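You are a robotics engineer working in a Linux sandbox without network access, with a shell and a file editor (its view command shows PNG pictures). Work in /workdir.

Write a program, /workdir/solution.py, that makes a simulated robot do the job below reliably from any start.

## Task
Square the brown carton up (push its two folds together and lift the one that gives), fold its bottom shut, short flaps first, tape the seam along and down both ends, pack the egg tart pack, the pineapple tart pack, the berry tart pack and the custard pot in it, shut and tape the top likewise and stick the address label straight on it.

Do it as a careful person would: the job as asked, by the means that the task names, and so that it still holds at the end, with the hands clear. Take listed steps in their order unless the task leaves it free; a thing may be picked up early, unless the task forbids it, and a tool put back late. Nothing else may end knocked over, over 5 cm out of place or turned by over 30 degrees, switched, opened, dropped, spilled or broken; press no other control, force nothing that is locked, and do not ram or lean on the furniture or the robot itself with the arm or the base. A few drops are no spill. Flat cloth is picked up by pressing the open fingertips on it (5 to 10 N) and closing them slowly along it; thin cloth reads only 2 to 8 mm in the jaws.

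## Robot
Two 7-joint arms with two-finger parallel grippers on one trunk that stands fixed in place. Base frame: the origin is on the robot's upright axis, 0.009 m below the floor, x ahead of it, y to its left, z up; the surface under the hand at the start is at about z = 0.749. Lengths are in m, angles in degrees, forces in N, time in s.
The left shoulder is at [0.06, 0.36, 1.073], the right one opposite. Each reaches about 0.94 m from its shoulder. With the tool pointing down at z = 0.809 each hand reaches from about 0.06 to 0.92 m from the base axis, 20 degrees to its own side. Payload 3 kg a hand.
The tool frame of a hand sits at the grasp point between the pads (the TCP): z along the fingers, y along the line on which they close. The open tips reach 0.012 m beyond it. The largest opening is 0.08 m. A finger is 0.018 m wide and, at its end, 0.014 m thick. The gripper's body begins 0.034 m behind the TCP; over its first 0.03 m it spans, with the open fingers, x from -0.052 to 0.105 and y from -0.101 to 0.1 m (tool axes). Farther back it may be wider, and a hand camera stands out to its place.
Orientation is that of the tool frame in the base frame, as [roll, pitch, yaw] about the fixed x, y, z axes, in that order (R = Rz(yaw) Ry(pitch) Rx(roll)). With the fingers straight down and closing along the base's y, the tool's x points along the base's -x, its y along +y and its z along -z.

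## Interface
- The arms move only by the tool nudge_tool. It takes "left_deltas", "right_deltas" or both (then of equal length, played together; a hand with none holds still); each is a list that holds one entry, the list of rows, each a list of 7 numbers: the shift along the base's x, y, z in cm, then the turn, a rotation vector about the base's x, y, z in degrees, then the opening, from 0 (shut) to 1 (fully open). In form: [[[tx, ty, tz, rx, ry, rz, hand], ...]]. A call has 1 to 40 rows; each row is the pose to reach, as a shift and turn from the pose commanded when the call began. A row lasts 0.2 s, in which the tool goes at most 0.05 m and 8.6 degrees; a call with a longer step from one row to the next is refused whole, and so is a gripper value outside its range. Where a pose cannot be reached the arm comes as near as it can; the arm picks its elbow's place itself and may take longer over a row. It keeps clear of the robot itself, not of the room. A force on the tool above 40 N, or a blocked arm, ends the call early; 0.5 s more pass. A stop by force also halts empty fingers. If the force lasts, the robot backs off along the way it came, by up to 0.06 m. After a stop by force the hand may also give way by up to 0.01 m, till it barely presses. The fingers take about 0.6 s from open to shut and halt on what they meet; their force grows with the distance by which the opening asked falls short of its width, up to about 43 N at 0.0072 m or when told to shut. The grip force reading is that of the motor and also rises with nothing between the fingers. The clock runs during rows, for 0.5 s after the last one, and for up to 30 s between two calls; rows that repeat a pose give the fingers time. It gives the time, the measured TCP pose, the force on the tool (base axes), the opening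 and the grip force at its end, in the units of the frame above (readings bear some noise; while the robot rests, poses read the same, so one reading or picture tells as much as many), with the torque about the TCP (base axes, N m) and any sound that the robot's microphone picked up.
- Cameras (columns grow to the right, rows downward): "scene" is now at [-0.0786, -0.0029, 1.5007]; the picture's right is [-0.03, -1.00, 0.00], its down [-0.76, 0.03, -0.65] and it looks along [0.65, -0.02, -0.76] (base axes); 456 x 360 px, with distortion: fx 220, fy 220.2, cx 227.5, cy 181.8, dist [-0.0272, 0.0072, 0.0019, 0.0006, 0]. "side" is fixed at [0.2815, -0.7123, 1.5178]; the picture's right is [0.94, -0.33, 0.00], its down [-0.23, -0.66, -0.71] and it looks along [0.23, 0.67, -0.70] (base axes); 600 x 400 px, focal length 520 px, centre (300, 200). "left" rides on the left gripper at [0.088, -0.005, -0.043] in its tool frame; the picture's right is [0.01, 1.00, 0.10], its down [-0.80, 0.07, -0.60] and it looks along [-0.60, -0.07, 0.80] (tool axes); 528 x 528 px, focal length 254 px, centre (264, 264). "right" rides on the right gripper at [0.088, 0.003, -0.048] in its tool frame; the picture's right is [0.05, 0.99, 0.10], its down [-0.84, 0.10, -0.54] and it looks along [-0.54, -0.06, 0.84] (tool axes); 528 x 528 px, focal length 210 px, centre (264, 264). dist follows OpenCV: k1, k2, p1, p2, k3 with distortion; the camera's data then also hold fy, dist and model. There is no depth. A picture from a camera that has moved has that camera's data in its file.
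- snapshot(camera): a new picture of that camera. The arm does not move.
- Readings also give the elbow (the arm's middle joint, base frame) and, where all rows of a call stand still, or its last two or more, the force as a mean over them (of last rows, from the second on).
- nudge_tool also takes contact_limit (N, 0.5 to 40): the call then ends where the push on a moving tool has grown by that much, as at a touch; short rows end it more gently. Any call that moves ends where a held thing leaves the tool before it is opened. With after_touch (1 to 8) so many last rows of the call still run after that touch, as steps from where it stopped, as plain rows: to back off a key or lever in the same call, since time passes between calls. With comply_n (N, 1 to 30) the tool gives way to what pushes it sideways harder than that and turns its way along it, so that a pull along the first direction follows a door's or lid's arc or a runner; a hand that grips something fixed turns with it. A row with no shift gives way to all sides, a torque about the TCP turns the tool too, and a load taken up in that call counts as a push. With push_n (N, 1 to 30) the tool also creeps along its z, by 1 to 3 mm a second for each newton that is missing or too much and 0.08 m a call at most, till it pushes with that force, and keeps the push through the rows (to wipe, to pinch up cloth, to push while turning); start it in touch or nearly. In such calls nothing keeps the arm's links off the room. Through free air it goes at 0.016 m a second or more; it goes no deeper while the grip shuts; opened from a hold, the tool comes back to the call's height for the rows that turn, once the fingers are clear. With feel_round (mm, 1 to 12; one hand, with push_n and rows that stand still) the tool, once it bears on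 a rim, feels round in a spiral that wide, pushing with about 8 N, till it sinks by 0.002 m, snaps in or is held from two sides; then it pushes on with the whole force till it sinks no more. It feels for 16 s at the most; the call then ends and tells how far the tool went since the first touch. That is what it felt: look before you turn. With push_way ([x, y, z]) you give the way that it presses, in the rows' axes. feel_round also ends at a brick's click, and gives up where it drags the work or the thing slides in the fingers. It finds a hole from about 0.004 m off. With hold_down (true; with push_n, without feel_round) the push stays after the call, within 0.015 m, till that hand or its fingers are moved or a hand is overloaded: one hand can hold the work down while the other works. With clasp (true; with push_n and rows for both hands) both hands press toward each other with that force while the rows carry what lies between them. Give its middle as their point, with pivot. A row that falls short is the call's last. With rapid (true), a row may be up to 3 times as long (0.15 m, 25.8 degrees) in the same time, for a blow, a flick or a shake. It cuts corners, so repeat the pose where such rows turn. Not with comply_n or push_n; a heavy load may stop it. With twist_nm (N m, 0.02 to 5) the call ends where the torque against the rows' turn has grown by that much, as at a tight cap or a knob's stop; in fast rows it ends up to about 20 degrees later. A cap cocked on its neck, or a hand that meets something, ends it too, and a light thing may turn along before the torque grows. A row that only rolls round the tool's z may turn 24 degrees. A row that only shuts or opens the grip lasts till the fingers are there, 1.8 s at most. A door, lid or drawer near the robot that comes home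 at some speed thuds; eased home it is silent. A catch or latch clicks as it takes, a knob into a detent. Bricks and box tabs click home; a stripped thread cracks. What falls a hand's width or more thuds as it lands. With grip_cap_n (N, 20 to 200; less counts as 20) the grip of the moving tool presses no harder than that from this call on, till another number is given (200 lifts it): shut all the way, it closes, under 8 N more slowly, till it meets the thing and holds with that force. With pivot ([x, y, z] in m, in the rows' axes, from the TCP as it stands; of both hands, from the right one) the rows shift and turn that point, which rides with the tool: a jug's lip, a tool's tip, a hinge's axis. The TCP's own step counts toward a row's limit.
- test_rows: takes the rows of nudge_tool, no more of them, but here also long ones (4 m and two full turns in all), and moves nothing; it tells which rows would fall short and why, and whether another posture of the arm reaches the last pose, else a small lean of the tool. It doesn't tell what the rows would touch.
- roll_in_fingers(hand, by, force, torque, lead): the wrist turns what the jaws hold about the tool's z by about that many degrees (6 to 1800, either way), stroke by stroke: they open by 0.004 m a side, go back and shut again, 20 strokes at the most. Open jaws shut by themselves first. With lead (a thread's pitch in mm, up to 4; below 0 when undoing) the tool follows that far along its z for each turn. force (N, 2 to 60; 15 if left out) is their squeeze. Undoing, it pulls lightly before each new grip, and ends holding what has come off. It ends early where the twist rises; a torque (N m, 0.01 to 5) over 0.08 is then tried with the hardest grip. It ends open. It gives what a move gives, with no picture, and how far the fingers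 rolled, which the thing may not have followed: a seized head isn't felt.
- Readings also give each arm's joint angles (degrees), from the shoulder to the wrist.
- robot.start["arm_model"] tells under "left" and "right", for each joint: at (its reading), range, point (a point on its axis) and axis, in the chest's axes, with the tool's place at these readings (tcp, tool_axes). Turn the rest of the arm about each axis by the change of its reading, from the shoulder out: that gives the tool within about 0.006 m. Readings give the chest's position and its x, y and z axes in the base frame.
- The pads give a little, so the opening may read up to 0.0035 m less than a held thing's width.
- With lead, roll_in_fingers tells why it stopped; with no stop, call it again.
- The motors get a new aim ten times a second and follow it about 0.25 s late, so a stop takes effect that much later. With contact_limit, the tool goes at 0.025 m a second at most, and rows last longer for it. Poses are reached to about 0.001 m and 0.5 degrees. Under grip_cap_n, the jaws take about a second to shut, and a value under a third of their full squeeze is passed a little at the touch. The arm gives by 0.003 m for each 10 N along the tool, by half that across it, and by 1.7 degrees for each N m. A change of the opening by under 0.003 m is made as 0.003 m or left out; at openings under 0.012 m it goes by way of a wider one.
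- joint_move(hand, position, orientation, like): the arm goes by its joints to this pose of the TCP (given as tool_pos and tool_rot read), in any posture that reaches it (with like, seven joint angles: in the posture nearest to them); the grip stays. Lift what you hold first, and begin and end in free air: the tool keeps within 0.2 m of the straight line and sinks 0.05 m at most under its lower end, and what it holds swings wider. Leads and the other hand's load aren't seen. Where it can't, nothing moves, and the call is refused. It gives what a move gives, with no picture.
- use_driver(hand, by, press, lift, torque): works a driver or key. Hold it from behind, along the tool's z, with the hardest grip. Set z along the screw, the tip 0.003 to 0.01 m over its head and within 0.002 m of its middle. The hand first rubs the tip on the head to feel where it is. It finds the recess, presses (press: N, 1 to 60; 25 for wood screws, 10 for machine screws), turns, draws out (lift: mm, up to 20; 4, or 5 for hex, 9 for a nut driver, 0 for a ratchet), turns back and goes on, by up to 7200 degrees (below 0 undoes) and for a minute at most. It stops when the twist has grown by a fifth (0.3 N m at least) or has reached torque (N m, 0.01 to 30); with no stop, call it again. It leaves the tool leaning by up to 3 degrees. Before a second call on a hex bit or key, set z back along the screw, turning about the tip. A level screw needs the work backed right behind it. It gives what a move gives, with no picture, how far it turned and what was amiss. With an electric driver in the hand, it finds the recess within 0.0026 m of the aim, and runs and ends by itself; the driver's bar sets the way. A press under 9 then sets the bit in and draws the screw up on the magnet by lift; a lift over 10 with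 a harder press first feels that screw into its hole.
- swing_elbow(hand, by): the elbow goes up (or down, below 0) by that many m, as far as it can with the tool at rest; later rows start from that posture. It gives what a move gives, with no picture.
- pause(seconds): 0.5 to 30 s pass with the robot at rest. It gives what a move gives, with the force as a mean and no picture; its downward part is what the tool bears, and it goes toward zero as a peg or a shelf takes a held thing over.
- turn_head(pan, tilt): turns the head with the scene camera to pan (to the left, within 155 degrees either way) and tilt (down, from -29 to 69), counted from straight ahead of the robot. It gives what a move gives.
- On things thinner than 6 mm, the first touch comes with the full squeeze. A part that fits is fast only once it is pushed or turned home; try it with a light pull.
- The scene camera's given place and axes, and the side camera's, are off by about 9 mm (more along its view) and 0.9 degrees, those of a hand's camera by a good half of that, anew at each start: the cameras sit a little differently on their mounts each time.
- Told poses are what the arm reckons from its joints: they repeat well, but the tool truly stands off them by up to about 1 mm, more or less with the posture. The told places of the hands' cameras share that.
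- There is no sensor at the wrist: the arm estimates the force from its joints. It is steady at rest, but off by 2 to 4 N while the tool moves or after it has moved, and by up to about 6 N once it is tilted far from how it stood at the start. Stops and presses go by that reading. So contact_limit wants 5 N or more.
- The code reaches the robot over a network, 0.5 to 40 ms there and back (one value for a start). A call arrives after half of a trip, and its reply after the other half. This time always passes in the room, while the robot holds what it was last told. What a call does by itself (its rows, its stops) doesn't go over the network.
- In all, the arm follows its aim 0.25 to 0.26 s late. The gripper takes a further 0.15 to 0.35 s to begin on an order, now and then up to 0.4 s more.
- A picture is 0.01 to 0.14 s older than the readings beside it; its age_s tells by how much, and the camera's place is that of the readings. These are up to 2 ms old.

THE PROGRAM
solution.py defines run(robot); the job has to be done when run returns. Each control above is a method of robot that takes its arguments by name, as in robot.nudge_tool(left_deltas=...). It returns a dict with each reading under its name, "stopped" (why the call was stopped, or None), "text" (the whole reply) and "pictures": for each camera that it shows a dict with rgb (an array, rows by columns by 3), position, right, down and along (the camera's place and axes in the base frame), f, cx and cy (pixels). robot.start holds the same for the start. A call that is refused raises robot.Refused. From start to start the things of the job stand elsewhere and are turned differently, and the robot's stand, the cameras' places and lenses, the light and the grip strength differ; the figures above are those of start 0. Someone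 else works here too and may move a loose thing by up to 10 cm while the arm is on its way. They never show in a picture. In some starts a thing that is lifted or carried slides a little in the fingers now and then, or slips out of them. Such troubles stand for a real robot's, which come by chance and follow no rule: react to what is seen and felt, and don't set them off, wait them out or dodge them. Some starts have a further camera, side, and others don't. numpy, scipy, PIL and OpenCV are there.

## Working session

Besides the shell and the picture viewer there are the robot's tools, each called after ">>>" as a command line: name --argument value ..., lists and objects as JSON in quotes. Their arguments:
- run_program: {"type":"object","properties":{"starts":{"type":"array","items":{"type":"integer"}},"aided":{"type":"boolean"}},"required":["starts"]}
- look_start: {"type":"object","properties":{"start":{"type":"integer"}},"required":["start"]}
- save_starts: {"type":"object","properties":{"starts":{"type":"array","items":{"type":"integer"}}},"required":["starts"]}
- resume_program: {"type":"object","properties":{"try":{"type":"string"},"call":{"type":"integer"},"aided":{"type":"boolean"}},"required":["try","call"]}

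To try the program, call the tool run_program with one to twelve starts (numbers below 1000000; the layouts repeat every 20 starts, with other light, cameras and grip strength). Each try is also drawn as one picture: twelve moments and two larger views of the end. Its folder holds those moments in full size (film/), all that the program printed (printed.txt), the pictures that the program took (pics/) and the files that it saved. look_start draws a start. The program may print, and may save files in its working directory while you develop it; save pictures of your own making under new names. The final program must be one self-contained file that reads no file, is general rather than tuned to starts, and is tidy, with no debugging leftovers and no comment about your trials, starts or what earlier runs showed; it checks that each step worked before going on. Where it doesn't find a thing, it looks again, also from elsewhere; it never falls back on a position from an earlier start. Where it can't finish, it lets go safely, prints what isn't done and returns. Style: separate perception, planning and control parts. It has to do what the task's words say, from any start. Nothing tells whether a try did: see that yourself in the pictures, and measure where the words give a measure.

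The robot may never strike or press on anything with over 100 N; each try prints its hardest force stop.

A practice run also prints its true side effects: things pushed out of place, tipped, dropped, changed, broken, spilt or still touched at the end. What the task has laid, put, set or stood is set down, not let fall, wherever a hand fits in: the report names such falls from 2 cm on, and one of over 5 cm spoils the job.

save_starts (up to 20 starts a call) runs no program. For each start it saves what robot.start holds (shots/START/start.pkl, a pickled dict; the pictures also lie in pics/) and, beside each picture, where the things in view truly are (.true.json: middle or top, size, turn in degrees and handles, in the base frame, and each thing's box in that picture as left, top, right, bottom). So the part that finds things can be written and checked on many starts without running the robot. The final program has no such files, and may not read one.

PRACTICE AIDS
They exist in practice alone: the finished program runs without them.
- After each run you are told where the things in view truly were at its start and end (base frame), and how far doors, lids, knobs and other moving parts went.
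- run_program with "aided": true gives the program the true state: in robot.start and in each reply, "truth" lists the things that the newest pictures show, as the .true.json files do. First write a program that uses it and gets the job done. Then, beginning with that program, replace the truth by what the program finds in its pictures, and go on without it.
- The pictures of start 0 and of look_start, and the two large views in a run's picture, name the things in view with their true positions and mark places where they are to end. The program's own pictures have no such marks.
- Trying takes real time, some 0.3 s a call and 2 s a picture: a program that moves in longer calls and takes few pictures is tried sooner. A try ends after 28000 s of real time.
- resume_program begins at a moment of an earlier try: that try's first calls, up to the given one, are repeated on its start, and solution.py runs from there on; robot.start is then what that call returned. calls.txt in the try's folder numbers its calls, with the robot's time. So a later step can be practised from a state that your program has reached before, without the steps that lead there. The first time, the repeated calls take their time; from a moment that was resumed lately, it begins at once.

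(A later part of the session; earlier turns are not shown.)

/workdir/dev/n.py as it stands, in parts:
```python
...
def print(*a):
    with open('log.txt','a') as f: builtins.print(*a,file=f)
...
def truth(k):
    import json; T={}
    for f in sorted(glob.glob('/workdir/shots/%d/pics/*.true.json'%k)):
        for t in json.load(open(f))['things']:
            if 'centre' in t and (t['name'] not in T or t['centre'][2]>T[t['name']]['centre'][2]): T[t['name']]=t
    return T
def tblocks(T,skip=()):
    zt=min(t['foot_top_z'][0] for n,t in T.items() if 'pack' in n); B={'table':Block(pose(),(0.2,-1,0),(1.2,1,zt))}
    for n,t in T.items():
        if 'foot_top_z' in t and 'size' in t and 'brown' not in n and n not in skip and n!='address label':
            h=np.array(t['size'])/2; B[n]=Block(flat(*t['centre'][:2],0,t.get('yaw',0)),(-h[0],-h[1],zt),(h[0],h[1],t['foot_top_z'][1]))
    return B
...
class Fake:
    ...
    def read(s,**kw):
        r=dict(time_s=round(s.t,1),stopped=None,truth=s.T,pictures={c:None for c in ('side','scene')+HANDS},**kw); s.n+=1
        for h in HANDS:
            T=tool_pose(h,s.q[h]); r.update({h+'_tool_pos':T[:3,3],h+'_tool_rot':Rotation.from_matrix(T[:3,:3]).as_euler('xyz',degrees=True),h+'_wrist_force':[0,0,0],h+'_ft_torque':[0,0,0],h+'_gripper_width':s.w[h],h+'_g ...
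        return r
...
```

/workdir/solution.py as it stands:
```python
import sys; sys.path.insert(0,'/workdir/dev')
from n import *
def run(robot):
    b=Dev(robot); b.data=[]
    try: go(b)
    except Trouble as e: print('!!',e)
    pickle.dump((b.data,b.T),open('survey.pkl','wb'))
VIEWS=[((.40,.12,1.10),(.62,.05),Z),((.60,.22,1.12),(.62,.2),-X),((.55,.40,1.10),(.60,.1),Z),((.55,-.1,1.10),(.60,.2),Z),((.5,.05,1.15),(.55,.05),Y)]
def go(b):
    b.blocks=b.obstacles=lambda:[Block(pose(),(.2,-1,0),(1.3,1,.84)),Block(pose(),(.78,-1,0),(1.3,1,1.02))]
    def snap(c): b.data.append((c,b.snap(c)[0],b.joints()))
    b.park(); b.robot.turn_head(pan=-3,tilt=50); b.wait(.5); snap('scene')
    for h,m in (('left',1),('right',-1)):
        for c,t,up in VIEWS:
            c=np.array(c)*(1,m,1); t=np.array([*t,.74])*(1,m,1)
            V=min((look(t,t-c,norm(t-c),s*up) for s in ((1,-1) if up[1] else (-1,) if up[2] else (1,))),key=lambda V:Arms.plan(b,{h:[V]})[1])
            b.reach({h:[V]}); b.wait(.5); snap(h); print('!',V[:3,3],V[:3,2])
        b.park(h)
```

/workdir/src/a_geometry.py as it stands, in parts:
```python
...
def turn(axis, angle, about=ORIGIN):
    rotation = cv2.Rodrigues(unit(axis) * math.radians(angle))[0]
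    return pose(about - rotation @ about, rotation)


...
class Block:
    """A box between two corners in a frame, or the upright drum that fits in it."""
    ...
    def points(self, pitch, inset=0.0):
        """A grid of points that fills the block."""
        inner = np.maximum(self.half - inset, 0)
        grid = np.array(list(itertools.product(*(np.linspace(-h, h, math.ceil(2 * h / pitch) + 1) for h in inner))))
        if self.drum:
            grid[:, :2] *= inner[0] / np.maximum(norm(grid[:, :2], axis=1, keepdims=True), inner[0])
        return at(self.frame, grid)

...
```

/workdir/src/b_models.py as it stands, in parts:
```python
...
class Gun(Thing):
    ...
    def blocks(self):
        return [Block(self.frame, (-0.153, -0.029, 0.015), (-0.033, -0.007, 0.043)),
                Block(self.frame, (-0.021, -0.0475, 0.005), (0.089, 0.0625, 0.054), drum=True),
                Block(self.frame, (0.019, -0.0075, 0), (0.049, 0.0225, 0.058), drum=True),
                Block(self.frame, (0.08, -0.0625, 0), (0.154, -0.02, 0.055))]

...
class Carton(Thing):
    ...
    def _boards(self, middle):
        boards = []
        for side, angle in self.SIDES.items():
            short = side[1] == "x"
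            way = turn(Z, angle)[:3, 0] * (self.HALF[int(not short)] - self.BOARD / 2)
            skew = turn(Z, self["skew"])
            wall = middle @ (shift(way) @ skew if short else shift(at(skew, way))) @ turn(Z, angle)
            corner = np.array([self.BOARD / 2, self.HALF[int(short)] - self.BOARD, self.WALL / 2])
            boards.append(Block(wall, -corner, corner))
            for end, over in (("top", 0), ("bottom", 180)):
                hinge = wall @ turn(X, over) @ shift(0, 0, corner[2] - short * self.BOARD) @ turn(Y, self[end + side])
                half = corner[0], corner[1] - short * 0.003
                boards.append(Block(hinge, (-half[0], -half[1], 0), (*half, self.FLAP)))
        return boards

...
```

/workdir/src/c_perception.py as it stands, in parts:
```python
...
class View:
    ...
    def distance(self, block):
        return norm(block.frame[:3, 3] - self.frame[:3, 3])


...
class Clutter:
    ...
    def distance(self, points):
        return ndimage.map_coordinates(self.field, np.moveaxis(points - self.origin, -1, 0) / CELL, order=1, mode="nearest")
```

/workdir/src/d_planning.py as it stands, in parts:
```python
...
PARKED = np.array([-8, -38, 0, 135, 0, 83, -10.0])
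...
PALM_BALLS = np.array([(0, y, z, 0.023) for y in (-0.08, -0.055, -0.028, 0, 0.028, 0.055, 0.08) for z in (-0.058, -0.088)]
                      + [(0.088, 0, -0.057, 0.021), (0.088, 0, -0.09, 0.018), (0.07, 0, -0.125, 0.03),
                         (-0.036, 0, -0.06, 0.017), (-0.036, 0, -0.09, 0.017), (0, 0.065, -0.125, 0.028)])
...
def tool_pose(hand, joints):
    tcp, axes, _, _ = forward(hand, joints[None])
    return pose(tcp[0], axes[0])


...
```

```bash
cd /workdir && for r in 013 051 052 053 054 047 049; do echo "=== $r"; cat runs/${r}_start*/solution.py | head -90; done
```

```text
=== 013
import sys; sys.path.insert(0,'/workdir/dev')
from x import *
def run(robot):
    b=Bot(robot); c=b.T['brown carton']
    C=pose([*c['centre'][:2],c['foot_top_z'][0]])@turn(Z,c['yaw'])
    def L(u,z,lean): return C@shift(u,0,z)@turn(Y,-lean)@tool([0,0,0],-Z,-X)@shift(0.009,0,-0.012)
    def R(u,z,lean,d=0.007): return C@shift(u,0,z)@turn(Y,lean)@tool([0,0,0],-Z,X)@shift(0.009,0,-0.012+d)
    b.op={'left':0.05,'right':0.05}
    b.move(L(-0.135,0.15,0),R(0.29,0.15,0))
    b.move(L(-0.13,0.003,3),R(0.284,0.010,-3),v=0.1)
    sq=0.016
    b.move(L(-0.120+sq/2,0.003,3),R(0.28-sq/2,0.01,-3),v=0.02,hold=1); b.say('sq')
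    b.move(right=R(0.28-sq/2,0.03,-3),v=0.03,hold=1); b.say('dz')
    def poses(a,press=0,slide=None):
        s=sq*np.interp(a,[15,40],[1,0]); sl=0.13*(1-cosd(min(a,80))) if slide is None else slide
        r=0.16-press; t=np.interp(a,[0,90],[0,0.004]); ll=np.interp(a,[40,75,100],[3,32,46])
        return L(-0.12+sl+s/2-t,0.003+np.interp(ll,[3,32,46],[0,.013,.028]),ll),R(0.12+sl-s/2+r*cosd(a)+t,0.004+r*sind(a)+t,np.interp(a,[10,90,130],[-3,-45,-45]))
    P=[poses(a) for a in (15,20,30,45,60,70,80,85,90)]
    b.move([p[0] for p in P],[p[1] for p in P],v=0.05,hold=1); b.say(90)
    for a,pr in ((95,0.002),(100,0.003),(103,0.004),(103,0.005),(103,0.006),(103,0.007)):
        b.move(*poses(a,pr),v=0.05,hold=1); b.say((a,pr))
        if a>102 and b.F('right')[2]>17: break
    b.say(a,'scene')
    b.go('left',shift(-0.02*C[:3,0]+0.0*Z)@b.cmd['left'],v=0.05); b.say('left off')
    b.go('left',shift(-0.17*C[:3,0]+0.22*Z)@b.cmd['left']); b.say('left off')
    for a in (110,120,130,140):
        b.move(right=poses(a,pr*(140-a)/37)[1],v=0.05,hold=1); b.say(a)
    b.say(a,'scene')
    for a in range(130,79,-10):
        b.move(right=poses(a,-0.002)[1],v=0.05,hold=1); b.say(('back',a))
    b.go('right',shift(0.03*C[:3,0]+0.03*Z)@b.cmd['right'],v=0.03); b.say('off','side','scene')
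    b.last=robot.pause(seconds=10); b.say('later')
=== 051
import sys; sys.path.insert(0,'/workdir/dev')
from n import *
tip=lambda p,z,x: aim(np.array(p,float),z,x)@shift(0,0,-TIP)
S=dict(left=-1,right=1)
def clasp(b,C,H,Ms,op):
    u=C[:3,0]; b.grip({h:op for h in HANDS})
    b.reach({h:[shift(0,0,.06)@C@H(s,.03),C@H(s,.01)]+[m@H(s,0) for m in Ms] for h,s in S.items()})
    b.move({h:[C@H(s,.015),C@H(s,.004)] for h,s in S.items()},.08,settle=2); F0=b.force('left')-b.force('right'); b.say('pre')
    for gap in np.arange(-0.002,-0.014,-0.002):
        b.move({h:C@H(s,gap) for h,s in S.items()},.03,settle=1); f=-(b.force('left')-b.force('right')-F0)@u/2
        if f>11: break
    print(gap,f)
    b.move({h:[m@H(s,gap) for m in Ms[:-1]] for h,s in S.items()},.1,turning=25); b.say('rolled','side')
    b.move({h:Ms[-1]@H(s,gap) for h,s in S.items()},.04); b.say('down')
    b.move({h:[Ms[-1]@H(s,.015),shift(0,0,.06)@Ms[-1]@H(s,.03)] for h,s in S.items()},.08); b.say('free'); print(b.box()[:3].T[[0,3]])
def run(robot):
    b=Dev(robot); C=flat(.54,-.078,b.zt,-66); b.extra=[Block(C,(-.124,-.084,0),(.124,.084,.186))]
    b.snap('side','scene'); D=flat(.53,-.06,b.zt,-60); up=shift(0,0,.03)
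    H=lambda s,gap: shift(s*(.1237+gap),0,.184-.025)@tip(ORIGIN,-Z-s*.05*X,s*X)@shift(.009,0,0)
    clasp(b,C,H,[up@C,up@D,D],.06); C=D; b.extra=[Block(C,(-.124,-.092,0),(.124,.092,.186))]
    H=lambda s,gap: shift(s*(.1237+gap),-.04,.145)@turn(X,45)@tip(ORIGIN,-s*X*cos(8)-Z*sin(8),Z)@shift(-.009,0,0)
    def M(t,lift):
        R=turn(X,-90*t,np.array([0,0,.092])); low=at(R,Block(pose(),(-.1,-.0835,0),(.1,.0835,.184)).corners())[:,2].min(); return C@shift(0,0,lift-low)@R
    clasp(b,C,H,[M(t,.02) for t in np.linspace(0,1,7)]+[M(1,0)],.04)
    b.extra=[Block(C,(-.124,-.092,0),(.124,.092,.167))]; b.park('left')
    P=tip((.04,-.092+.022,.165),Y-X,-Y)@shift(0,0,.006)
    def N(t):
        R=turn(X,-90*t,np.array([0,0,.0835])); low=at(R,Block(pose(),(-.1,-.092,0),(.1,.092,.167)).corners())[:,2].min(); return shift(0,0,.001*t-low)@R
    b.grip({'right':.03}); path=[C@N(t)@P for t in np.linspace(0,1,10)]
    b.reach({'right':[C@P@shift(0,0,-.08)]+path}); b.move({'right':path[0]},.06); b.grip({'right':0}); b.say('pinch'); print(b.width('right'))
    for k in (3,6,9): b.move({'right':path[k-2:k+1]},.1,turning=25); b.say(k,'side')
    b.grip({'right':.02}); b.move({'right':path[-1]@shift(0,0,-.08)}); b.say('free'); print(b.box()[:3].T[[0,3]])
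=== 052
import sys; sys.path.insert(0,'/workdir/dev')
from n import *
tip=lambda p,z,x: aim(np.array(p,float),z,x)@shift(0,0,-TIP)
def run(robot):
    try: go(Dev(robot))
    except Trouble as e: print('!!',e)
def go(b):
    C=flat(.53,-.06,b.zt,-60); b.snap('side','scene')
    b.extra=[Block(C,(-.124,-.092,0),(.124,.092,.167))]; b.park('left')
    P=tip((.075,-.092+.018,.165),Y-X,-Y)
    def N(t):
        R=turn(X,-90*t,np.array([0,0,.0835])); low=at(R,Block(pose(),(-.1,-.092,0),(.1,.092,.167)).corners())[:,2].min(); return shift(0,-.025*t,.001*t-low)@R
    b.grip({'right':.03}); path=[C@N(t)@P for t in np.linspace(0,1,10)]
    b.reach({'right':[C@P@shift(0,0,-.08)]+path}); b.move({'right':path[0]},.06); b.grip({'right':0}); b.say('pinch'); print(b.width('right'))
    for k in (3,6,9): b.move({'right':path[k-2:k+1]},.1,turning=25); b.say(k)
    b.grip({'right':.02}); b.move({'right':path[-1]@shift(0,0,-.08)}); B=b.box(); print(B[:3].T[[0,3]])
    C=flat(*B[:2,3],b.zt,yaw_of(B)) if B[0,3] else C; b.extra=[Block(C,(-.124,-.084,0),(.124,.084,.184))]
    SW=dict(left=1,right=-1)
    H=lambda s,l,z: C@tip((0,s*l,z),-Z*cos(15)-s*Y*sin(15),s*Y)@shift(-.009,0,0)
    way=[(.065,.25),(.065,.162)]+[(.0815+.055*sin(t)-.002*cos(t),.104+.055*cos(t)+.002*sin(t)) for t in range(0,91,15)]
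    b.grip({h:.06 for h in HANDS})
    b.reach({h:[H(s,*p) for p in way] for h,s in SW.items()}); b.move({h:[H(s,*p) for p in way[1:]] for h,s in SW.items()},.06); b.say('splayed','side')
    b.wait(6); b.say('held')
    b.move({h:[H(s,*p) for p in way[:-5:-1]+[(.11,.25)]] for h,s in SW.items()},.08); b.say('free')
    b.extra=[Block(C,(-.124,-.15,0),(.124,.15,.184))]; b.park(); b.say('parked','side','scene')
    for n,t in b.T.items():
        if 'pack' in n or 'pot' in n: print(n,t['centre'],t['size'],t['yaw'])
=== 053
import sys; sys.path.insert(0,'/workdir/dev')
from n import *
def run(robot):
    try: go(Dev(robot))
    except Trouble as e: print('!!',e)
def go(b):
    C=flat(.5095,-.0735,b.zt,-59.8); b.snap('side','scene'); h='left'
    b.extra=[Block(C,(-.124,-.084,0),(.124,.084,.104))]+[k for a in (0,180) for k in (Block(C@turn(Z,a),(.119,-.08,.1),(.124,.08,.18)),Block(C@turn(Z,a)@shift(0,.0815,.104)@turn(X,-50),(-.122,-.002,0),(.122,.002,.08)))]
    def I(s,z,tilt,sg,lean=10): return C@shift(s,-.003*sg,z)@turn(Y,-tilt)@tip(ORIGIN,-Z*cos(lean)+sg*Y*sin(lean),sg*Y)
    def rep(tag,n,*c):
        b.say(tag,*c); t=b.seen.get(n) if c else None
        if t: print('     ',b.width(h),at(inv(C),t['centre']),wrap(t.get('yaw',0)-yaw_of(C),180),t.get('tilt'))
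    items=[('egg tart pack',(.281,.254,102),.035,.059,-1,.0085),('custard pot',(.586,.25,30),.056,.056,1,.0085),('pineapple tart pack',(.394,.292,51),.035,.059,0,.004),('berry tart pack',(.653,.063,-141),.035,.059,0,.039)]
    for n,(x,y,yaw),ht,wd,end,floor in items:
        b.T.pop(n,0); F=flat(x,y,b.zt,yaw); opts=[]; z=floor+ht-.016+.002; s=.029*end; tilt=12*end if end else 4*(floor<.02)
        for h,sg,lean,off in itertools.product(HANDS,(1,-1),(10,0,-5),(0,.01)):
            G=F@tip((off*sg,0,ht-.016),-Z*cos(lean)+sg*X*sin(lean),sg*X); P=[shift(0,0,.03*k)@G for k in range(4)]
            cl=path_clearance(P,PALM_BALLS,b.blocks()[1:])
            if cl>0: opts.append((Arms.plan(b,{h:[P[-1],G]},True)[1]+shortfall(cl,.02)+.01*(10-lean)+5*off,G,lean,h))
        c,G,lean,h=min(opts,key=lambda o:o[0]); z+=.057*sin(10-lean); print('!',n,c,lean,h); b.park(OTHER[h])
        sg=min((1,-1),key=lambda sg:b.plan({h:[I(s,.24,tilt,sg),I(s,z,tilt,sg)]})[1])
        b.grip({h:.08}); b.reach({h:[shift(0,0,.09)@G,G]}); b.move({h:[shift(0,0,.04)@G]}); b.move({h:G},.08); b.grip({h:0},grip_cap_n=20); print(b.width(h),b.reading['left_grip_force'])
        b.move({h:shift(0,0,.09)@G}); b.load[h]=carry_balls(inv(G),Block(F,(-.057,-.03,0),(.057,.03,ht)).balls()); b.reach({h:[I(s,.24,tilt,sg),I(s,z,tilt,sg)]}); rep('over',n,h)
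        b.move({h:I(s,z+.02,tilt,sg)},.1); b.say('near'); b.move({h:I(s,z,tilt,sg)},.03); b.say('down'); b.grip({h:wd+.01}); b.load[h]=NO_BALLS; rep('open',n,h)
        b.move({h:I(s*.7,z+.03,tilt,sg)},.08)
        if end:
            b.grip({h:0}); zp=max(.022,ht-.022); b.move({h:[I(-.018*end,z+.03,-6*end,sg),I(-.018*end,zp,-6*end,sg)]},.08); rep('pre',n,h)
            b.move({h:I(.008*end,zp-.002,8*end,sg)},.03,turning=15); rep('p1',n,h)
            for o in (.025,.05,.074): b.opening[h]=o; b.move({h:I(.008*end,zp-.002-o/2*sin(8),8*end,sg)},settle=1)
            rep('p2',n,h); b.opening[h]=.05
        b.move({h:[I(0,.1,0,sg),I(0,.24,0,sg)]}); rep('out',n,h)
    b.park(); b.snap('side','scene')
=== 054
import sys; sys.path.insert(0,'/workdir/dev')
from n import *
def run(robot):
    try: go(Dev(robot))
    except Trouble as e: print('!!',e)
S=dict(left=-1,right=1)
def go(b):
    C=flat(.5037,-.0725,b.zt,-61); b.snap('side'); TOP=C@shift(0,0,.106)
    b.T={n:t for n,t in b.T.items() if 'pack' not in n and 'pot' not in n}
    b.extra=[Block(C,(-.124,-.084,0),(.124,.084,.184)),Block(C,(-.124,-.145,.1),(.124,.145,.157))]
    SP=lambda s,d,h,cam: TOP@shift(s*d,0,h)@turn(Y,8*s)@shift(.04*s,0,0)@tip(ORIGIN,-Z,cam*Y)
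    end=lambda t:(.1217-.036*sin(t)+.002*cos(t),-.006+.036*cos(t)+.002*sin(t))
    way=lambda t:[(.175,.12),(.155,.1),(.155,.055),(.138,.055),(.118,.05),(.104,.035),(.098,.01),end(95),end(t)]
    T=dict(left=124,right=112); b.grip({h:.08 for h in HANDS})
    P=min(({h:[SP(s,*p,c) for p in way(T[h])] for (h,s),c in zip(S.items(),cs)} for cs in itertools.product((1,-1),repeat=2)),key=lambda P:plan_stroke(P,b.joints(),b.balls(),b.blocks()[3:]+b.blocks()[:1])[1])
    keep=b.extra; b.extra=[]; goals,c=b.plan(P); b.extra=keep; b.travel(goals)
    b.move({h:p[1:3] for h,p in P.items()},.1); b.move({h:p[3:] for h,p in P.items()},.05); b.say('in','side'); b.wait(7); b.say('held')
    b.move({h:[p[6],p[3],p[0]] for h,p in P.items()},.08); b.say('free','side')
    b.extra=[Block(C,(-.124,-.084,0),(.124,.084,.14)),Block(C,(-.124,-.145,.1),(.124,.145,.157))]
    def LP(s,t):
        r=np.interp(t,[-10,0,45,90],[.08,.08,.055,.035]); l=np.interp(t,[0,60],[12,25]); n=s*Y*cos(max(t,0))-Z*sin(max(t,0))
        F=tip((0,-s*(.0815-r*sin(t)),r*cos(t)-.002-np.interp(t,[0,45],[.015,0])),-Z*cos(l)+s*Y*sin(l)-s*X*sin(20),-s*Y)
        return TOP@shift(-n*(.002+abs(n@F[:3,:2])@(.009,.014)))@F
    arc=lambda s:[LP(s,-62)@shift(0,0,-.07)]+[LP(s,t) for t in (-62,-45,-25,-5,10,25,40,60,75,85,92)]
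    A=lambda h: TOP@tip((.002,-.045,h),-Z,-Y)
    b.grip({'left':0}); b.reach({'right':[A(.09),A(-.004)],'left':arc(-1)[:8]})
    b.move({'right':A(-.004)},.06); b.say('catch','side')
    for k in (1,3,5): b.move({'left':arc(-1)[k:k+2+(k==5)]},.06); b.say(k)
    b.move({'right':A(.09)}); b.opening['right']=0; b.move({'right':[shift(0,0,.03)@arc(1)[0],arc(1)[0]]}); b.say('one','side'); b.move({'right':arc(1)[1:8]},.06); b.say('40 40','side')
    b.move({h:arc(s)[8:] for h,s in S.items()},.05); b.say('shut','side'); b.wait(8); b.say('held')
    b.move({h:[LP(s,50),shift(0,0,.05)@LP(s,10)] for h,s in S.items()},.08); b.extra=[Block(C,(-.124,-.084,0),(.124,.084,.17))]; b.park(); b.say('free','side')
    GH=shift(-.048,-.018,.001)@turn(Y,-28)@aim(ORIGIN,-Z,X); H=flat(.501,-.313,.771,2)@GH
    def R(s,h,e,pry=0):
        P=aim(np.array([s,0,h]),-Y,X*cos(e)-Z*sin(e))@shift(-.141,.05,0)@GH; return TOP@turn(Y,pry,P[:3,3])@P
    L=lambda s,h,lat=0,l=0: TOP@tip((s,lat,h),-Z*cos(l)+X*sin(l),-X)
    b.grip({'right':.06,'left':.04}); b.reach({'right':[shift(0,0,.12)@H,H]}); b.move({'right':H},.06); b.grip({'right':0},grip_cap_n=20); b.move({'right':shift(0,0,.15)@H},.1)
    b.T.pop('red tape gun',0); b.load['right']=carry_balls(inv(GH),Block(pose(),(-.153,-.062,-.028),(.153,.062,.028)).balls())
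    ac=lambda s0,A,E,P:[(s0+.0175*cos(a),-.006+.0175*sin(a),e,p) for a,e,p in zip(A,E,P)]
    far=[(.165,.11,80),(.16,-.048,80),(.145,-.048,80),(.1365,-.048,80,4),(.1365,-.006,80,7)]+ac(.118,(15,30,45,60,75,90),[80]*6,(7,6.5,5.5,4,2,0))+[(.07,.011,85)]
    top=[(0,.011,70),(-.06,.011,50),(-.1,.011,38,1)]; near=ac(-.118,(90,105,120,135,150,165,180),[36]*7,(1.5,1.5,1,0,-1,-2,-3))+[(-.134,-.05,36,-3)]
    b.reach({'left':[L(-.1,.09,0,22),L(-.1,0,0,22),L(-.1,-.004)]}); b.move({'left':[L(-.1,.004,0,22),L(-.1,.001),L(-.1,-.005)]},.05); b.say('gable','side')
    goals,c=b.plan({'right':[R(*p) for p in far+top+near+[(-.136,-.05,60)]]},True); b.travel(goals)
    b.move({'right':[R(*p) for p in far[1:3]]},.1)
    for part in (far[3:4],far[4:5],far[5:]): b.move({'right':[R(*p) for p in part]},.03); b.say(part[-1])
    b.move({'left':[L(-.1,.06),L(-.1,.2,.2)]}); b.move({'right':[R(*p) for p in top]},.05); b.say('top','side')
    b.move({'left':[L(.03,.1,.1),L(.03,.015,.05)]}); b.move({'left':L(.03,-.005,.05)},.04)
    for part in (near[:-1],near[-1:]): b.move({'right':[R(*p) for p in part]},.03); b.say(part[-1])
    for e in (46,52,56,60):
        b.sounds=[]; b.move({'right':R(-.136,-.05,e)},.05); b.say(e)
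        if 'snap' in b.sounds: break
    b.move({'right':[R(-.17,-.04,50),R(-.19,.1,50)]},.1); b.move({'left':L(.03,.12,.05)}); b.extra=[Block(C,(-.124,-.084,0),(.124,.084,.106))]; b.park(); b.say('end','side','scene')
    b.reach({'left':[look(at(TOP,-.1,0,-.02),TOP[:3,0]-.7*Z,.25)]}); b.snap('left')
=== 047
import sys; sys.path.insert(0,'/workdir/dev')
from n import *
def run(robot):
    b=Dev(robot); b.extra=[Block(flat(.54,-.078,b.zt,-66),(-.124,-.084,0),(.124,.084,.186))]
    b.snap('side','scene')
    def lab(tag,*c): b.say(tag,*c); print('     ',b.width('right'),{k:v for k,v in b.seen.get('address label',{}).items() if k not in('name','box')})
    c=np.array([0.822,-0.248,0.817]); a=np.array([cos(-17),sin(-17),0]); e=28
    d=np.cross(Z,a); z=d*cos(e)-Z*sin(e); p=c-a*(.057-.009)-d*.02
    H=min((aim(p,z,sg*np.cross(Z,d))@shift(0,0,-TIP) for sg in (1,-1)),key=lambda H:b.plan({'right':[shift(-.04*d+.12*Z)@H,shift(-.04*d)@H,H]})[1]+shortfall(path_clearance([H],PALM_BALLS,b.blocks()),.02))
    b.grip({'right':.04})
    b.reach({'right':[shift(-.04*d+.12*Z)@H,shift(-.04*d)@H,H,shift(-.05*a+.2*Z)@H]})
    b.move({'right':shift(-.04*d)@H},.1); lab('pre','right')
    b.move({'right':H},.04); lab('at','right')
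    b.grip({'right':0}); lab('shut','right','side')
    b.nudge('right',-.01*a+.005*Z,.02); lab('p1','right')
    b.nudge('right',-.02*a+.01*Z,.02); lab('p2','right')
    b.nudge('right',-.02*a+.03*Z,.03); lab('p3','right','side')
    b.nudge('right',.15*Z,.1); lab('up','right','side')
=== 049
import sys; sys.path.insert(0,'/workdir/dev')
from n import *
def run(robot):
    b=Dev(robot); b.extra=[Block(flat(.54,-.078,b.zt,-66),(-.124,-.084,0),(.124,.084,.186))]
    b.snap('side','scene')
    def lab(tag,*c): b.say(tag,*c); print('     ',b.width('right'),{k:v for k,v in b.seen.get('address label',{}).items() if k not in('name','box','size')})
    F=flat(.54,-.078,.926,24)@shift(0,-.04,0)
    R=lambda lat,h,e=10: F@aim(np.array([-.048,lat,h]),Y*cos(e)-Z*sin(e),-X)@shift(0,0,-TIP)
    L=lambda s,lat,h: F@aim(np.array([s,lat,h+.003]),-Z*cos(20)-Y*sin(20),Y)@shift(0,0,-TIP)
    b.grip({'left':.03})
    b.reach({'right':[R(-.06,.1),R(-.06,.016),R(-.12,.016)],'left':[L(0,.06,.12),L(0.01,-.03,0)]})
    lab('over','left')
    for h in (.05,.035,.025,.016): b.move({'right':R(-.06,h)},.04); lab(h,'left')
    b.move({'left':L(.01,-.03,.015)},.1); b.move({'left':L(.01,-.03,-.003)},.03); lab('pressed','left')
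    b.opening['right']=.012; b.move({'right':R(-.06,.022)},.01,settle=3); lab('open','right')
    b.move({'right':R(-.11,.022)},.02); lab('out','right')
    b.move({'right':R(-.16,.08)},.1)
    b.move({'left':L(.01,-.03,.05)},.05); lab('up','left','right')
    for s,lat in ((-.025,-.065),(.025,-.065),(.025,-.015),(-.025,-.015)):
        b.move({'left':[L(s,lat,.02),L(s,lat,-.003),L(s,lat,-.003),L(s,lat,.02)]},.06)
    b.move({'left':L(0,0,.08)}); lab('done','left','right')
```

```bash
cd /workdir && cat dev/e.py dev/tape1.py; ls runs | tail -30; ls shots/0 shots/0/pics; cat shots/0/pics/*scene.true.json | head -80
```

```text
from x import *
def box(b,cams=('side','scene')):
    """frame at the middle of the tube: x=u, y=v(top), z=front->back"""
    b.snap(*cams); T=b.seen
    g=lambda n: np.array(T[n]['centre']) if n in T else None
    f,k,l,r=[g('brown carton'+n) for n in ('',' back wall',' left wall',' right wall')]
    c=(l+r)/2 if l is not None and r is not None else (f+k)/2
    u=unit(r-c if r is not None else c-l); w=k-c if k is not None else c-f
    w=unit(w-u*(w@u)); return pose(c,np.column_stack([u,np.cross(w,u),w]))
def roll(b,c,u,off,f0,f1,target,zt,e=8,half=0.1237,yaw=0):
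    """c middle, off contact offset (world), hands turn about -u from f0 to f1"""
    H={h:turn(-u,f0)@tool([0,0,0],-s*u*cosd(e)-Z*sind(e),Z)@shift(-0.009,0,-0.012) for h,s in (('left',-1),('right',1))}
    P=lambda gap,up=0,M=np.eye(4):[M@shift(c+off+s*u*(half+gap)+up*Z)@H[h] for h,s in (('left',-1),('right',1))]
    b.op={'left':0.04,'right':0.04}
    b.move(*P(0.05,0.1)); b.move(*P(0.03)); b.move(*P(0.004),v=0.05,hold=1); F0=b.F('left')-b.F('right'); b.say('pre')
    for gap in np.arange(-0.002,-0.012,-0.002):
        b.move(*P(gap),v=0.03,hold=1); f=-(b.F('left')-b.F('right')-F0)@u/2; print(gap,f)
        if f>10: break
    Ms=[shift((target-c)*t+Z*0.06)@turn(Z,yaw*t,c)@turn(-u,(f1-f0)*t,c) for t in np.linspace(0,1,10)]
    W=[P(gap,0,M) for M in Ms]; b.move([w[0] for w in W],[w[1] for w in W],v=0.1,w=30); b.say('rolled','side')
    M=shift(-0.06*Z)@Ms[-1]; b.move(*P(gap,0,M),v=0.05,hold=1); b.say('down','side')
    b.move(*P(0.03,0,M),v=0.05); b.move(*[shift(0.1*Z)@p for p in P(0.06,0,M)]); b.say('free','side','scene')
import kin
GH=shift(-.048,-.018,0.001)@turn(Y,-28)@tool([0,0,0],-Z,X)
def gunpose(p,f,e):
    x=f*cosd(e)-Z*sind(e); y=f*sind(e)+Z*cosd(e)
    return pose(p,np.column_stack([x,y,np.cross(x,y)]))@shift(-.141,.05,0)
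def jgo(b,h,T):
    q,e=kin.solve(h,T); b.jmove(h,T,q); print('jgo',h,np.round(q),'%.3f'%e,np.round(b.last[h+'_joint angles']))
def G(b): print('   gap %.3f'%kin.gap(b.last['left_joint angles'],b.last['right_joint angles']),np.round(b.last['left_joint angles']),np.round(b.last['right_joint angles']))
def frame(b):
    B=box(b); c=B[:3,3]; u=unit(B[:3,0]*[1,1,0]); return c+0.0505*Z,u,np.cross(Z,u)

def shorts(b,T=(150,150)):
    top,u,w=frame(b)
    def SP(s,d,h): return pose(top+s*u*d+h*Z+0.0*w)@turn(w,s*8)@shift(s*u*0.04)@tool([0,0,0],-Z,-w)@shift(0,0,-0.012)   # pad edge of inner finger
    both=lambda d,h:[SP(s,d,h) for s in (-1,1)]
    b.op={'left':0.08,'right':0.08}
    b.move(*both(0.19,0.12)); b.move(*both(0.155,0.10)); b.move(*both(0.155,0.055),v=0.08); b.say('pre')
    W=[both(*p) for p in ((0.138,0.055),(0.118,0.05),(0.104,0.035),(0.10,0.01),(0.10,-0.02))]
    b.move([p[0] for p in W],[p[1] for p in W],v=0.04); b.say('mid')
    b.move(*[SP(s,0.1217-0.036*sind(t)+0.002*cosd(t),-0.004+0.036*cosd(t)+0.002*sind(t)) for s,t in zip((-1,1),T)],v=0.03)
    b.last=b.r.pause(seconds=8); b.say('held')
    W=[both(*p) for p in ((0.102,0.02),(0.14,0.07),(0.2,0.14))]
    b.move([p[0] for p in W],[p[1] for p in W],v=0.06); b.say('free','side')
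def longs(b):
    top,u,w=frame(b)
    def LP(lat,h,lean,du=0.0):   # inner edge of tips
        return [tool(top+s*w*lat-s*u*du+h*Z,-Z*cosd(lean)-s*w*sind(lean),s*w)@shift(0.009,0,-0.012) for s in (1,-1)]
    P=LP(0.11,0.15,15,0.22); jgo(b,'left',P[0]); jgo(b,'right',P[1])
    b.move(*LP(0.11,0.11,20)); G(b); b.move(*LP(0.10,0.066,20),v=0.06); b.say('pre','scene')
    def lo(t):
        r=np.interp(t,[0,45,90],[0.066,0.055,0.035]); return LP(0.0815-r*sind(t)+0.002*cosd(t),r*cosd(t)+0.003*sind(t),np.interp(t,[0,60],[20,25]))
    for t in (10,20,40,60,75,85,90,93):
        if not b.move(*lo(t),v=0.05,hold=1): break
        b.say(t)
        if max(np.linalg.norm(b.F(h)) for h in HANDS)>22: break
    G(b); b.last=b.r.pause(seconds=10); b.say('held','scene')
    b.move(*LP(0.07,0.05,25),v=0.06); b.move(*LP(0.10,0.10,20)); b.move(*LP(0.1,0.14,10,0.22)); b.say('free','side','scene')
def enter(b,h,poses):
    W,m=kin.best(h,poses,np.array(b.last[h+'_joint angles'])); print('enter',h,W[0].round(),W[-1].round(),'margin %.0f'%m); b.jmove(h,poses[0],W[0])
def gs(b,tag,top,u,*cams):
    b.snap(*(cams or ('side',))); T=b.seen; g=T.get('red tape gun'); s=''
    if g:
        c=np.array(g['centre']); d=np.array(g['handles'][0])-c
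        Gp=b.meas('right')@inv(GH); s='dev %s'%(1000*(c-Gp[:3,3])@Gp[:3,:3]).round()
    a=[T.get('brown carton %s bottom flap'%n,{}).get('now') for n in ('front','back')]; c=T.get('brown carton',{})
    print(tag,'L',b.F('left'),'R',b.F('right'),'tq',np.array(b.last['right_ft_torque']),'w',b.W('right'),b.last['right_grip_force'],s,a,c.get('centre'),c.get('yaw'))
def jpath(b,h,q1,step=70):
    q0=np.array(b.last[h+'_joint angles']); n=int(abs(q1-q0).max()/step)+1
    for i in range(1,n+1):
        q=q0+(q1-q0)*i/n; T=kin.fk(h,q)[0]; b.jmove(h,T,q); print('  jp',T[:3,3],q.round(),np.round(b.last[h+'_joint angles']),b.last['time_s'])
import sys; sys.path.insert(0,'/workdir/dev')
from e import *
def run(robot):
    b=Bot(robot); b.op={'right':0,'left':0.03}
    top=np.array([.541,-.070,.926]); u=unit([cosd(-66.8),sind(-66.8),0]); w=np.cross(Z,u)
    R=lambda s,h,e: gunpose(top+s*u+h*Z,u,e)@GH
    def go(*ps):
        b.go('right',[R(*p) for p in ps],v=0.04,hold=1); gs(b,np.round(ps[-1],3),top,u)
    go((.145,-.052,82))
    for s in (.130,.127,.124,.121):
        go((s,-.052,82))
        if b.last.get('heard'): break
    go((.135,-.052,82),(.135,-.03,82)); go((.135,-.006,82))
    arc=lambda s0,h0,r,A,e:[(s0+r*cosd(a),h0+r*sind(a),e) for a in A]
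    go(*arc(.117,-.006,.018,(15,30,45,60,75,90),82)); go((.07,.011,88))
    b.go('left',[shift(0,0,.07)@b.cmd['left'],shift(0.15,.35,.3)@b.cmd['left']]); gs(b,'left off',top,u)
    go((.0,.011,70)); go((-.06,.011,55)); go((-.117,.011,35)); G(b)
    go(*arc(-.117,-.006,.0175,(105,120,135,150,165,180),35)); go((-.134,-.03,35)); go((-.134,-.055,35))
    for e in (45,52,60,70): go((-.135,-.055,e))
    go((-.17,-.03,60),(-.15,.1,60)); b.snap('scene')
037_start4
038_start4
039_start0
039_start11
039_start13
040_start4
041_start4
042_start4
043_start4
044_start4
045_start4
046_start4
047_start4
048_start4
049_start4
050_start4
051_start4
052_start4
053_start4
054_start4
055_start4
056_start4
057_start4
058_start4
059_start0
059_start12
059_start16
059_start19
059_start3
059_start6
shots/0:
pics
start.pkl

shots/0/pics:
000_left.json
000_left.png
000_left.true.json
000_right.json
000_right.png
000_right.true.json
000_scene.json
000_scene.png
000_scene.true.json
000_side.json
000_side.png
000_side.true.json
{"time_s": 0.0, "things": [{"name": "brown carton", "centre": [0.434, -0.007, 0.75], "size": [0.24, 0.101, 0.004], "yaw": -62.0, "tilt": 0, "foot_top_z": [0.749, 0.752]}, {"name": "egg tart pack", "centre": [0.351, 0.189, 0.766], "size": [0.118, 0.06, 0.035], "yaw": -105.0, "tilt": 0, "foot_top_z": [0.749, 0.783], "box": [153, 211, 190, 235]}, {"name": "brown carton inside", "top": [0.394, -0.027, 0.832], "size": [0.228, 0.148], "yaw": -62.0}, {"name": "pineapple tart pack", "centre": [0.645, 0.089, 0.766], "size": [0.118, 0.06, 0.035], "yaw": -126.0, "tilt": 0, "foot_top_z": [0.749, 0.783], "box": [188, 155, 216, 178]}, {"name": "berry tart pack", "centre": [0.508, 0.256, 0.766], "size": [0.118, 0.06, 0.035], "yaw": -88.0, "tilt": 0, "foot_top_z": [0.749, 0.783], "box": [145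, 182, 176, 200]}, {"name": "custard pot", "centre": [0.601, 0.258, 0.777], "size": [0.057, 0.057, 0.057], "yaw": -129.0, "tilt": 0, "foot_top_z": [0.749, 0.806], "box": [155, 163, 170, 181]}, {"name": "address label", "centre": [0.776, -0.291, 0.824], "size": [0.076, 0.114, 0.0], "yaw": -74.0, "tilt": 0, "foot_top_z": [0.823, 0.824], "box": [268, 129, 292, 146]}, {"name": "brown carton right top flap", "centre": [0.604, -0.143, 0.753], "handles": [[0.632, -0.128, 0.753]], "moves": "turns", "axis": [0.46, -0.89, 0.03], "pivot": [0.568, -0.162, 0.753], "now": -0.0, "shut_open": [90.0, 0.0]}, {"name": "brown carton back top flap", "centre": [0.589, -0.106, 0.76], "handles": [[0.617, -0.091, 0.76]], "moves": "turns", "axis": [-0.46, 0.89, 0.0], "pivot": [0.553, -0.125, 0.76], "now": 0.0, "shut_open": [90.0, 0.0], "box": [217, 161, 271, 191]}, {"name": "brown carton back wall", "centre": [0.508, -0.148, 0.76], "moves": "turns", "axis": [-0.89, -0.46, 0.0], "pivot": [0.563, -0.255, 0.758], "now": 178.0, "shut_open": [90.0, 0.0], "box": [226, 171, 286, 209]}, {"name": "red tape gun", "centre": [0.548, -0.327, 0.778], "size": [0.307, 0.125, 0.058], "yaw": -4.0, "tilt": 0, "foot_top_z": [0.749, 0.807], "handles": [[0.454, -0.338, 0.778]], "box": [280, 150, 311, 209]}, {"name": "label feeder", "centre": [0.801, -0.284, 0.786], "size": [0.12, 0.118, 0.075], "yaw": -74.0, "tilt": 0, "foot_top_z": [0.749, 0.824], "box": [260, 125, 293, 154]}, {"name": "brown carton back bottom flap", "centre": [0.427, -0.191, 0.76], "handles": [[0.416, -0.24, 0.76]], "moves": "turns", "axis": [0.46, -0.89, 0.0], "pivot": [0.463, -0.172, 0.76], "now": 0.0, "shut_open": [90.0, 0.0], "box": [239, 186, 298, 224]}, {"name": "carton leaflet", "centre": [0.85, 0.057, 0.881], "size": [0.42, 0.193, 0.265], "yaw":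 -89.0, "tilt": 0, "foot_top_z": [0.749, 1.014], "box": [160, 87, 252, 154]}, {"name": "brown carton left top flap", "centre": [0.493, 0.069, 0.757], "handles": [[0.521, 0.084, 0.757]], "moves": "turns", "axis": [-0.46, 0.89, -0.03], "pivot": [0.456, 0.051, 0.757], "now": 0.0, "shut_open": [90.0, 0.0], "box": [184, 179, 226, 208]}, {"name": "folded white t-shirt", "centre": [0.449, 0.48, 0.798], "size": [0.286, 0.372, 0.02], "yaw": -86.0, "tilt": 0, "foot_top_z": [0.788, 0.807], "box": [47, 166, 141, 243]}]}
```

View /workdir/start0/pics/000_side.png

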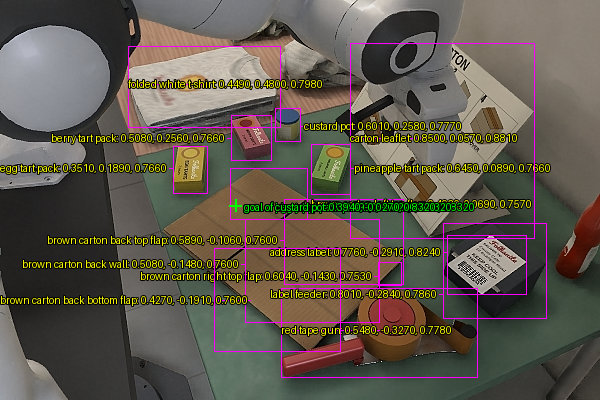

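```bash
cd /workdir && cat dev/lay.py && python3 dev/lay.py && ls -t v | head
```

```text
import sys; sys.path.insert(0,'/workdir/dev')
from n import *
def draw(B,extra=(),tag='',sc=330):
    im=np.full((int(.95*sc),int(1.1*sc),3),255,np.uint8); px=lambda p:np.stack([(.5-p[...,1])*sc,(1.05-p[...,0])*sc],-1).astype(np.int32)
    for g in np.arange(-.6,1.1,.1):
        cv2.polylines(im,[px(np.array([[g,-1],[g,1]])),px(np.array([[0,g],[1.2,g]]))],False,(150,)*3 if abs(g%.5)<.01 or abs(g%.5)>.49 else (230,)*3)
    for n,b in B.items():
        if n!='table': cv2.fillConvexPoly(im,cv2.convexHull(px(b.corners())),(0,0,220) if 'gun' in n else (0,180,0) if 'pack' in n or 'pot' in n else (90,140,190) if n=='flat' else (120,)*3)
    for b,c in extra: cv2.polylines(im,[cv2.convexHull(px(b.corners()))],True,c,1)
    cv2.putText(im,tag,(3,14),0,.5,(0,0,0)); return im
def sheet(ims,f,n=5):
    ims=ims+[ims[0]*0]*(-len(ims)%n); cv2.imwrite(f,np.vstack([np.hstack(ims[i:i+n]) for i in range(0,len(ims),n)]))
def flatframe(T):
    zt=T['egg tart pack']['foot_top_z'][0]
    if 'brown carton' in T: c=T['brown carton']; return flat(*c['centre'][:2],zt,c['yaw'])@shift(.08,0,0)
    a,b=(np.array(T['brown carton back %s'%n]['centre']) for n in ('bottom flap','wall')); yaw=math.degrees(math.atan2(*(b-a)[1::-1]))-90
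    return flat(*b[:2],zt,yaw)@shift(-.08,0,0)
if __name__=='__main__':
    ims=[]
    for k in range(20):
        T=truth(k); B=tblocks(T); B['flat']=Block(flatframe(T),(-.2,-.131,0),(.2,.131,.01))
        ims.append(draw(B,[(Block(flat(.5,-.08,0,60),(-.124,-.084,0),(.124,.084,.1)),(255,0,0))],str(k),290))
    sheet(ims,'/workdir/v/a.png')
a.png
m.png
b.png
```

View /workdir/v/a.png

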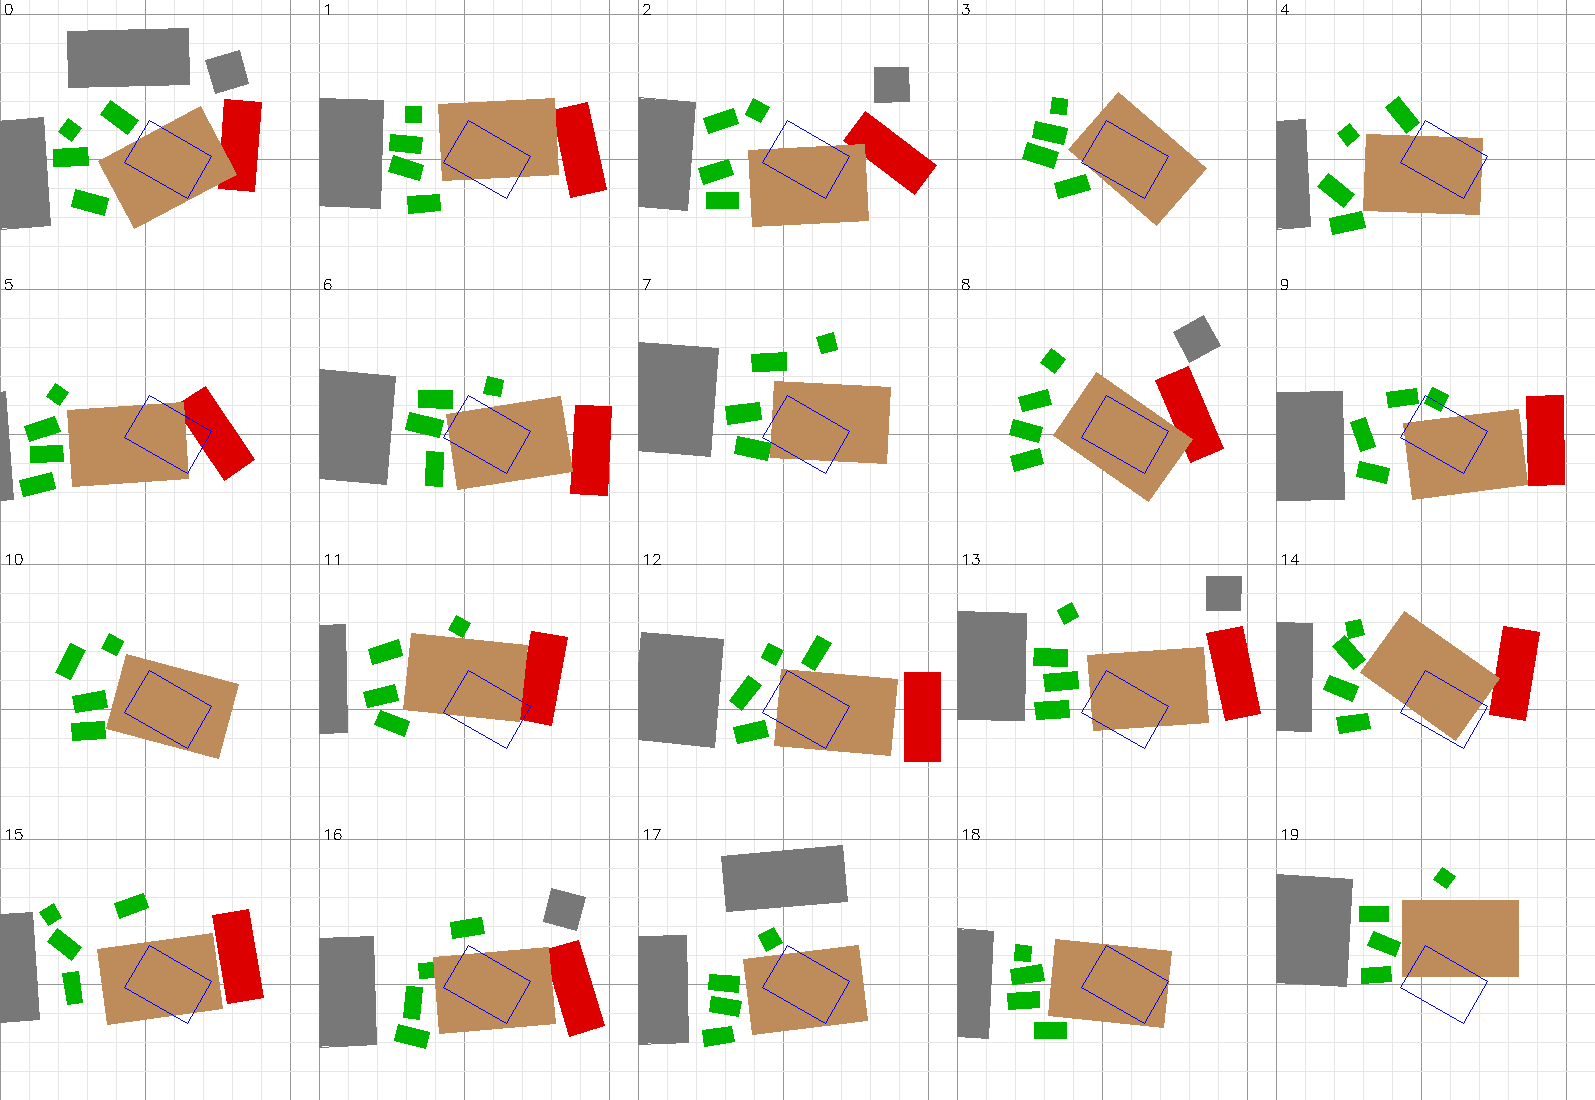

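```bash
cd /workdir && python3 - <<'E'
import re
p='src/b_models.py'; s=open(p).read()
s=s.replace('''[Block(self.frame, (-0.153, -0.029, 0.015), (-0.033, -0.007, 0.043)),
                Block(self.frame, (-0.021, -0.0475, 0.005), (0.089, 0.0625, 0.054), drum=True),
                Block(self.frame, (0.019, -0.0075, 0), (0.049, 0.0225, 0.058), drum=True),''','''[Block(self.frame, (-0.151, -0.0285, 0.016), (-0.025, -0.0075, 0.041)),
                Block(self.frame, (-0.0172, -0.044, 0.006), (0.0908, 0.064, 0.055), drum=True),
                Block(self.frame, (0.022, -0.005, 0), (0.052, 0.025, 0.058), drum=True),''')
s=s.replace("@ turn(Y, self[end + side])","@ turn(Y, -self[end + side])")
open(p,'w').write(s)
p='src/d_planning.py'; s=open(p).read()
s=s.replace("(0.088, 0, -0.057, 0.021)","(0.088, 0, -0.061, 0.021)")
open(p,'w').write(s)
E
cat > /tmp/a.py <<'E'
import sys; sys.path.insert(0,'/workdir/dev')
from n import *
import builtins; print=builtins.print
print(tool_pose('left',PARKED))
for k in range(20):
    T=truth(k); B=tblocks(T); G=[n for n in T if 'pack' in n or 'pot' in n]
    if 'custard pot' in B: B['custard pot'].drum=True
    gaps=sorted(round(1000*B[b].distance(B[a].points(.004)).min()) for a,b in itertools.combinations(G,2))[:3]
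    print(k,[T[n]['size'] for n in sorted(G)][:3],gaps)
E
python3 /tmp/a.py
```

```text
[[-0.9994  0.0349  0.      0.4063]
 [ 0.0349  0.9994  0.      0.4087]
 [-0.      0.     -1.      1.2009]
 [ 0.      0.      0.      1.    ]]
0 [[0.118, 0.06, 0.035], [0.057, 0.057, 0.057], [0.118, 0.06, 0.035]] [35, 83, 89]
1 [[0.109, 0.056, 0.035], [0.055, 0.055, 0.055], [0.109, 0.056, 0.035]] [17, 47, 52]
2 [[0.109, 0.056, 0.035], [0.061, 0.061, 0.061], [0.109, 0.056, 0.035]] [31, 44, 104]
3 [[0.112, 0.057, 0.032], [0.054, 0.054, 0.054], [0.112, 0.057, 0.032]] [22, 41, 50]
4 [[0.115, 0.059, 0.035], [0.056, 0.056, 0.056], [0.115, 0.059, 0.035]] [26, 121, 130]
5 [[0.112, 0.057, 0.036], [0.055, 0.055, 0.055], [0.112, 0.057, 0.036]] [15, 37, 47]
6 [[0.119, 0.06, 0.035], [0.059, 0.059, 0.059], [0.119, 0.06, 0.035]] [24, 51, 112]
7 [[0.118, 0.06, 0.034], [0.059, 0.059, 0.059], [0.118, 0.06, 0.034]] [46, 107, 116]
8 [[0.104, 0.053, 0.036], [0.06, 0.06, 0.06], [0.104, 0.053, 0.036]] [22, 34, 70]
9 [[0.106, 0.054, 0.032], [0.061, 0.061, 0.061], [0.106, 0.054, 0.032]] [32, 33, 85]
10 [[0.113, 0.057, 0.032], [0.056, 0.056, 0.056], [0.113, 0.057, 0.032]] [38, 57, 69]
11 [[0.108, 0.055, 0.034], [0.055, 0.055, 0.055], [0.108, 0.055, 0.034]] [18, 87, 160]
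12 [[0.109, 0.056, 0.034], [0.056, 0.056, 0.056], [0.109, 0.056, 0.034]] [52, 75, 80]
13 [[0.117, 0.059, 0.037], [0.055, 0.055, 0.055], [0.117, 0.059, 0.037]] [19, 35, 96]
14 [[0.108, 0.055, 0.035], [0.054, 0.054, 0.054], [0.108, 0.055, 0.035]] [15, 48, 48]
15 [[0.106, 0.054, 0.035], [0.054, 0.054, 0.054], [0.106, 0.054, 0.035]] [27, 43, 168]
16 [[0.11, 0.056, 0.036], [0.053, 0.053, 0.053], [0.11, 0.056, 0.036]] [28, 35, 115]
17 [[0.103, 0.053, 0.033], [0.061, 0.061, 0.061], [0.103, 0.053, 0.033]] [23, 35, 118]
18 [[0.109, 0.055, 0.032], [0.055, 0.055, 0.055], [0.109, 0.055, 0.032]] [19, 29, 49]
19 [[0.102, 0.052, 0.032], [0.053, 0.053, 0.053], [0.102, 0.052, 0.032]] [35, 39, 156]
```

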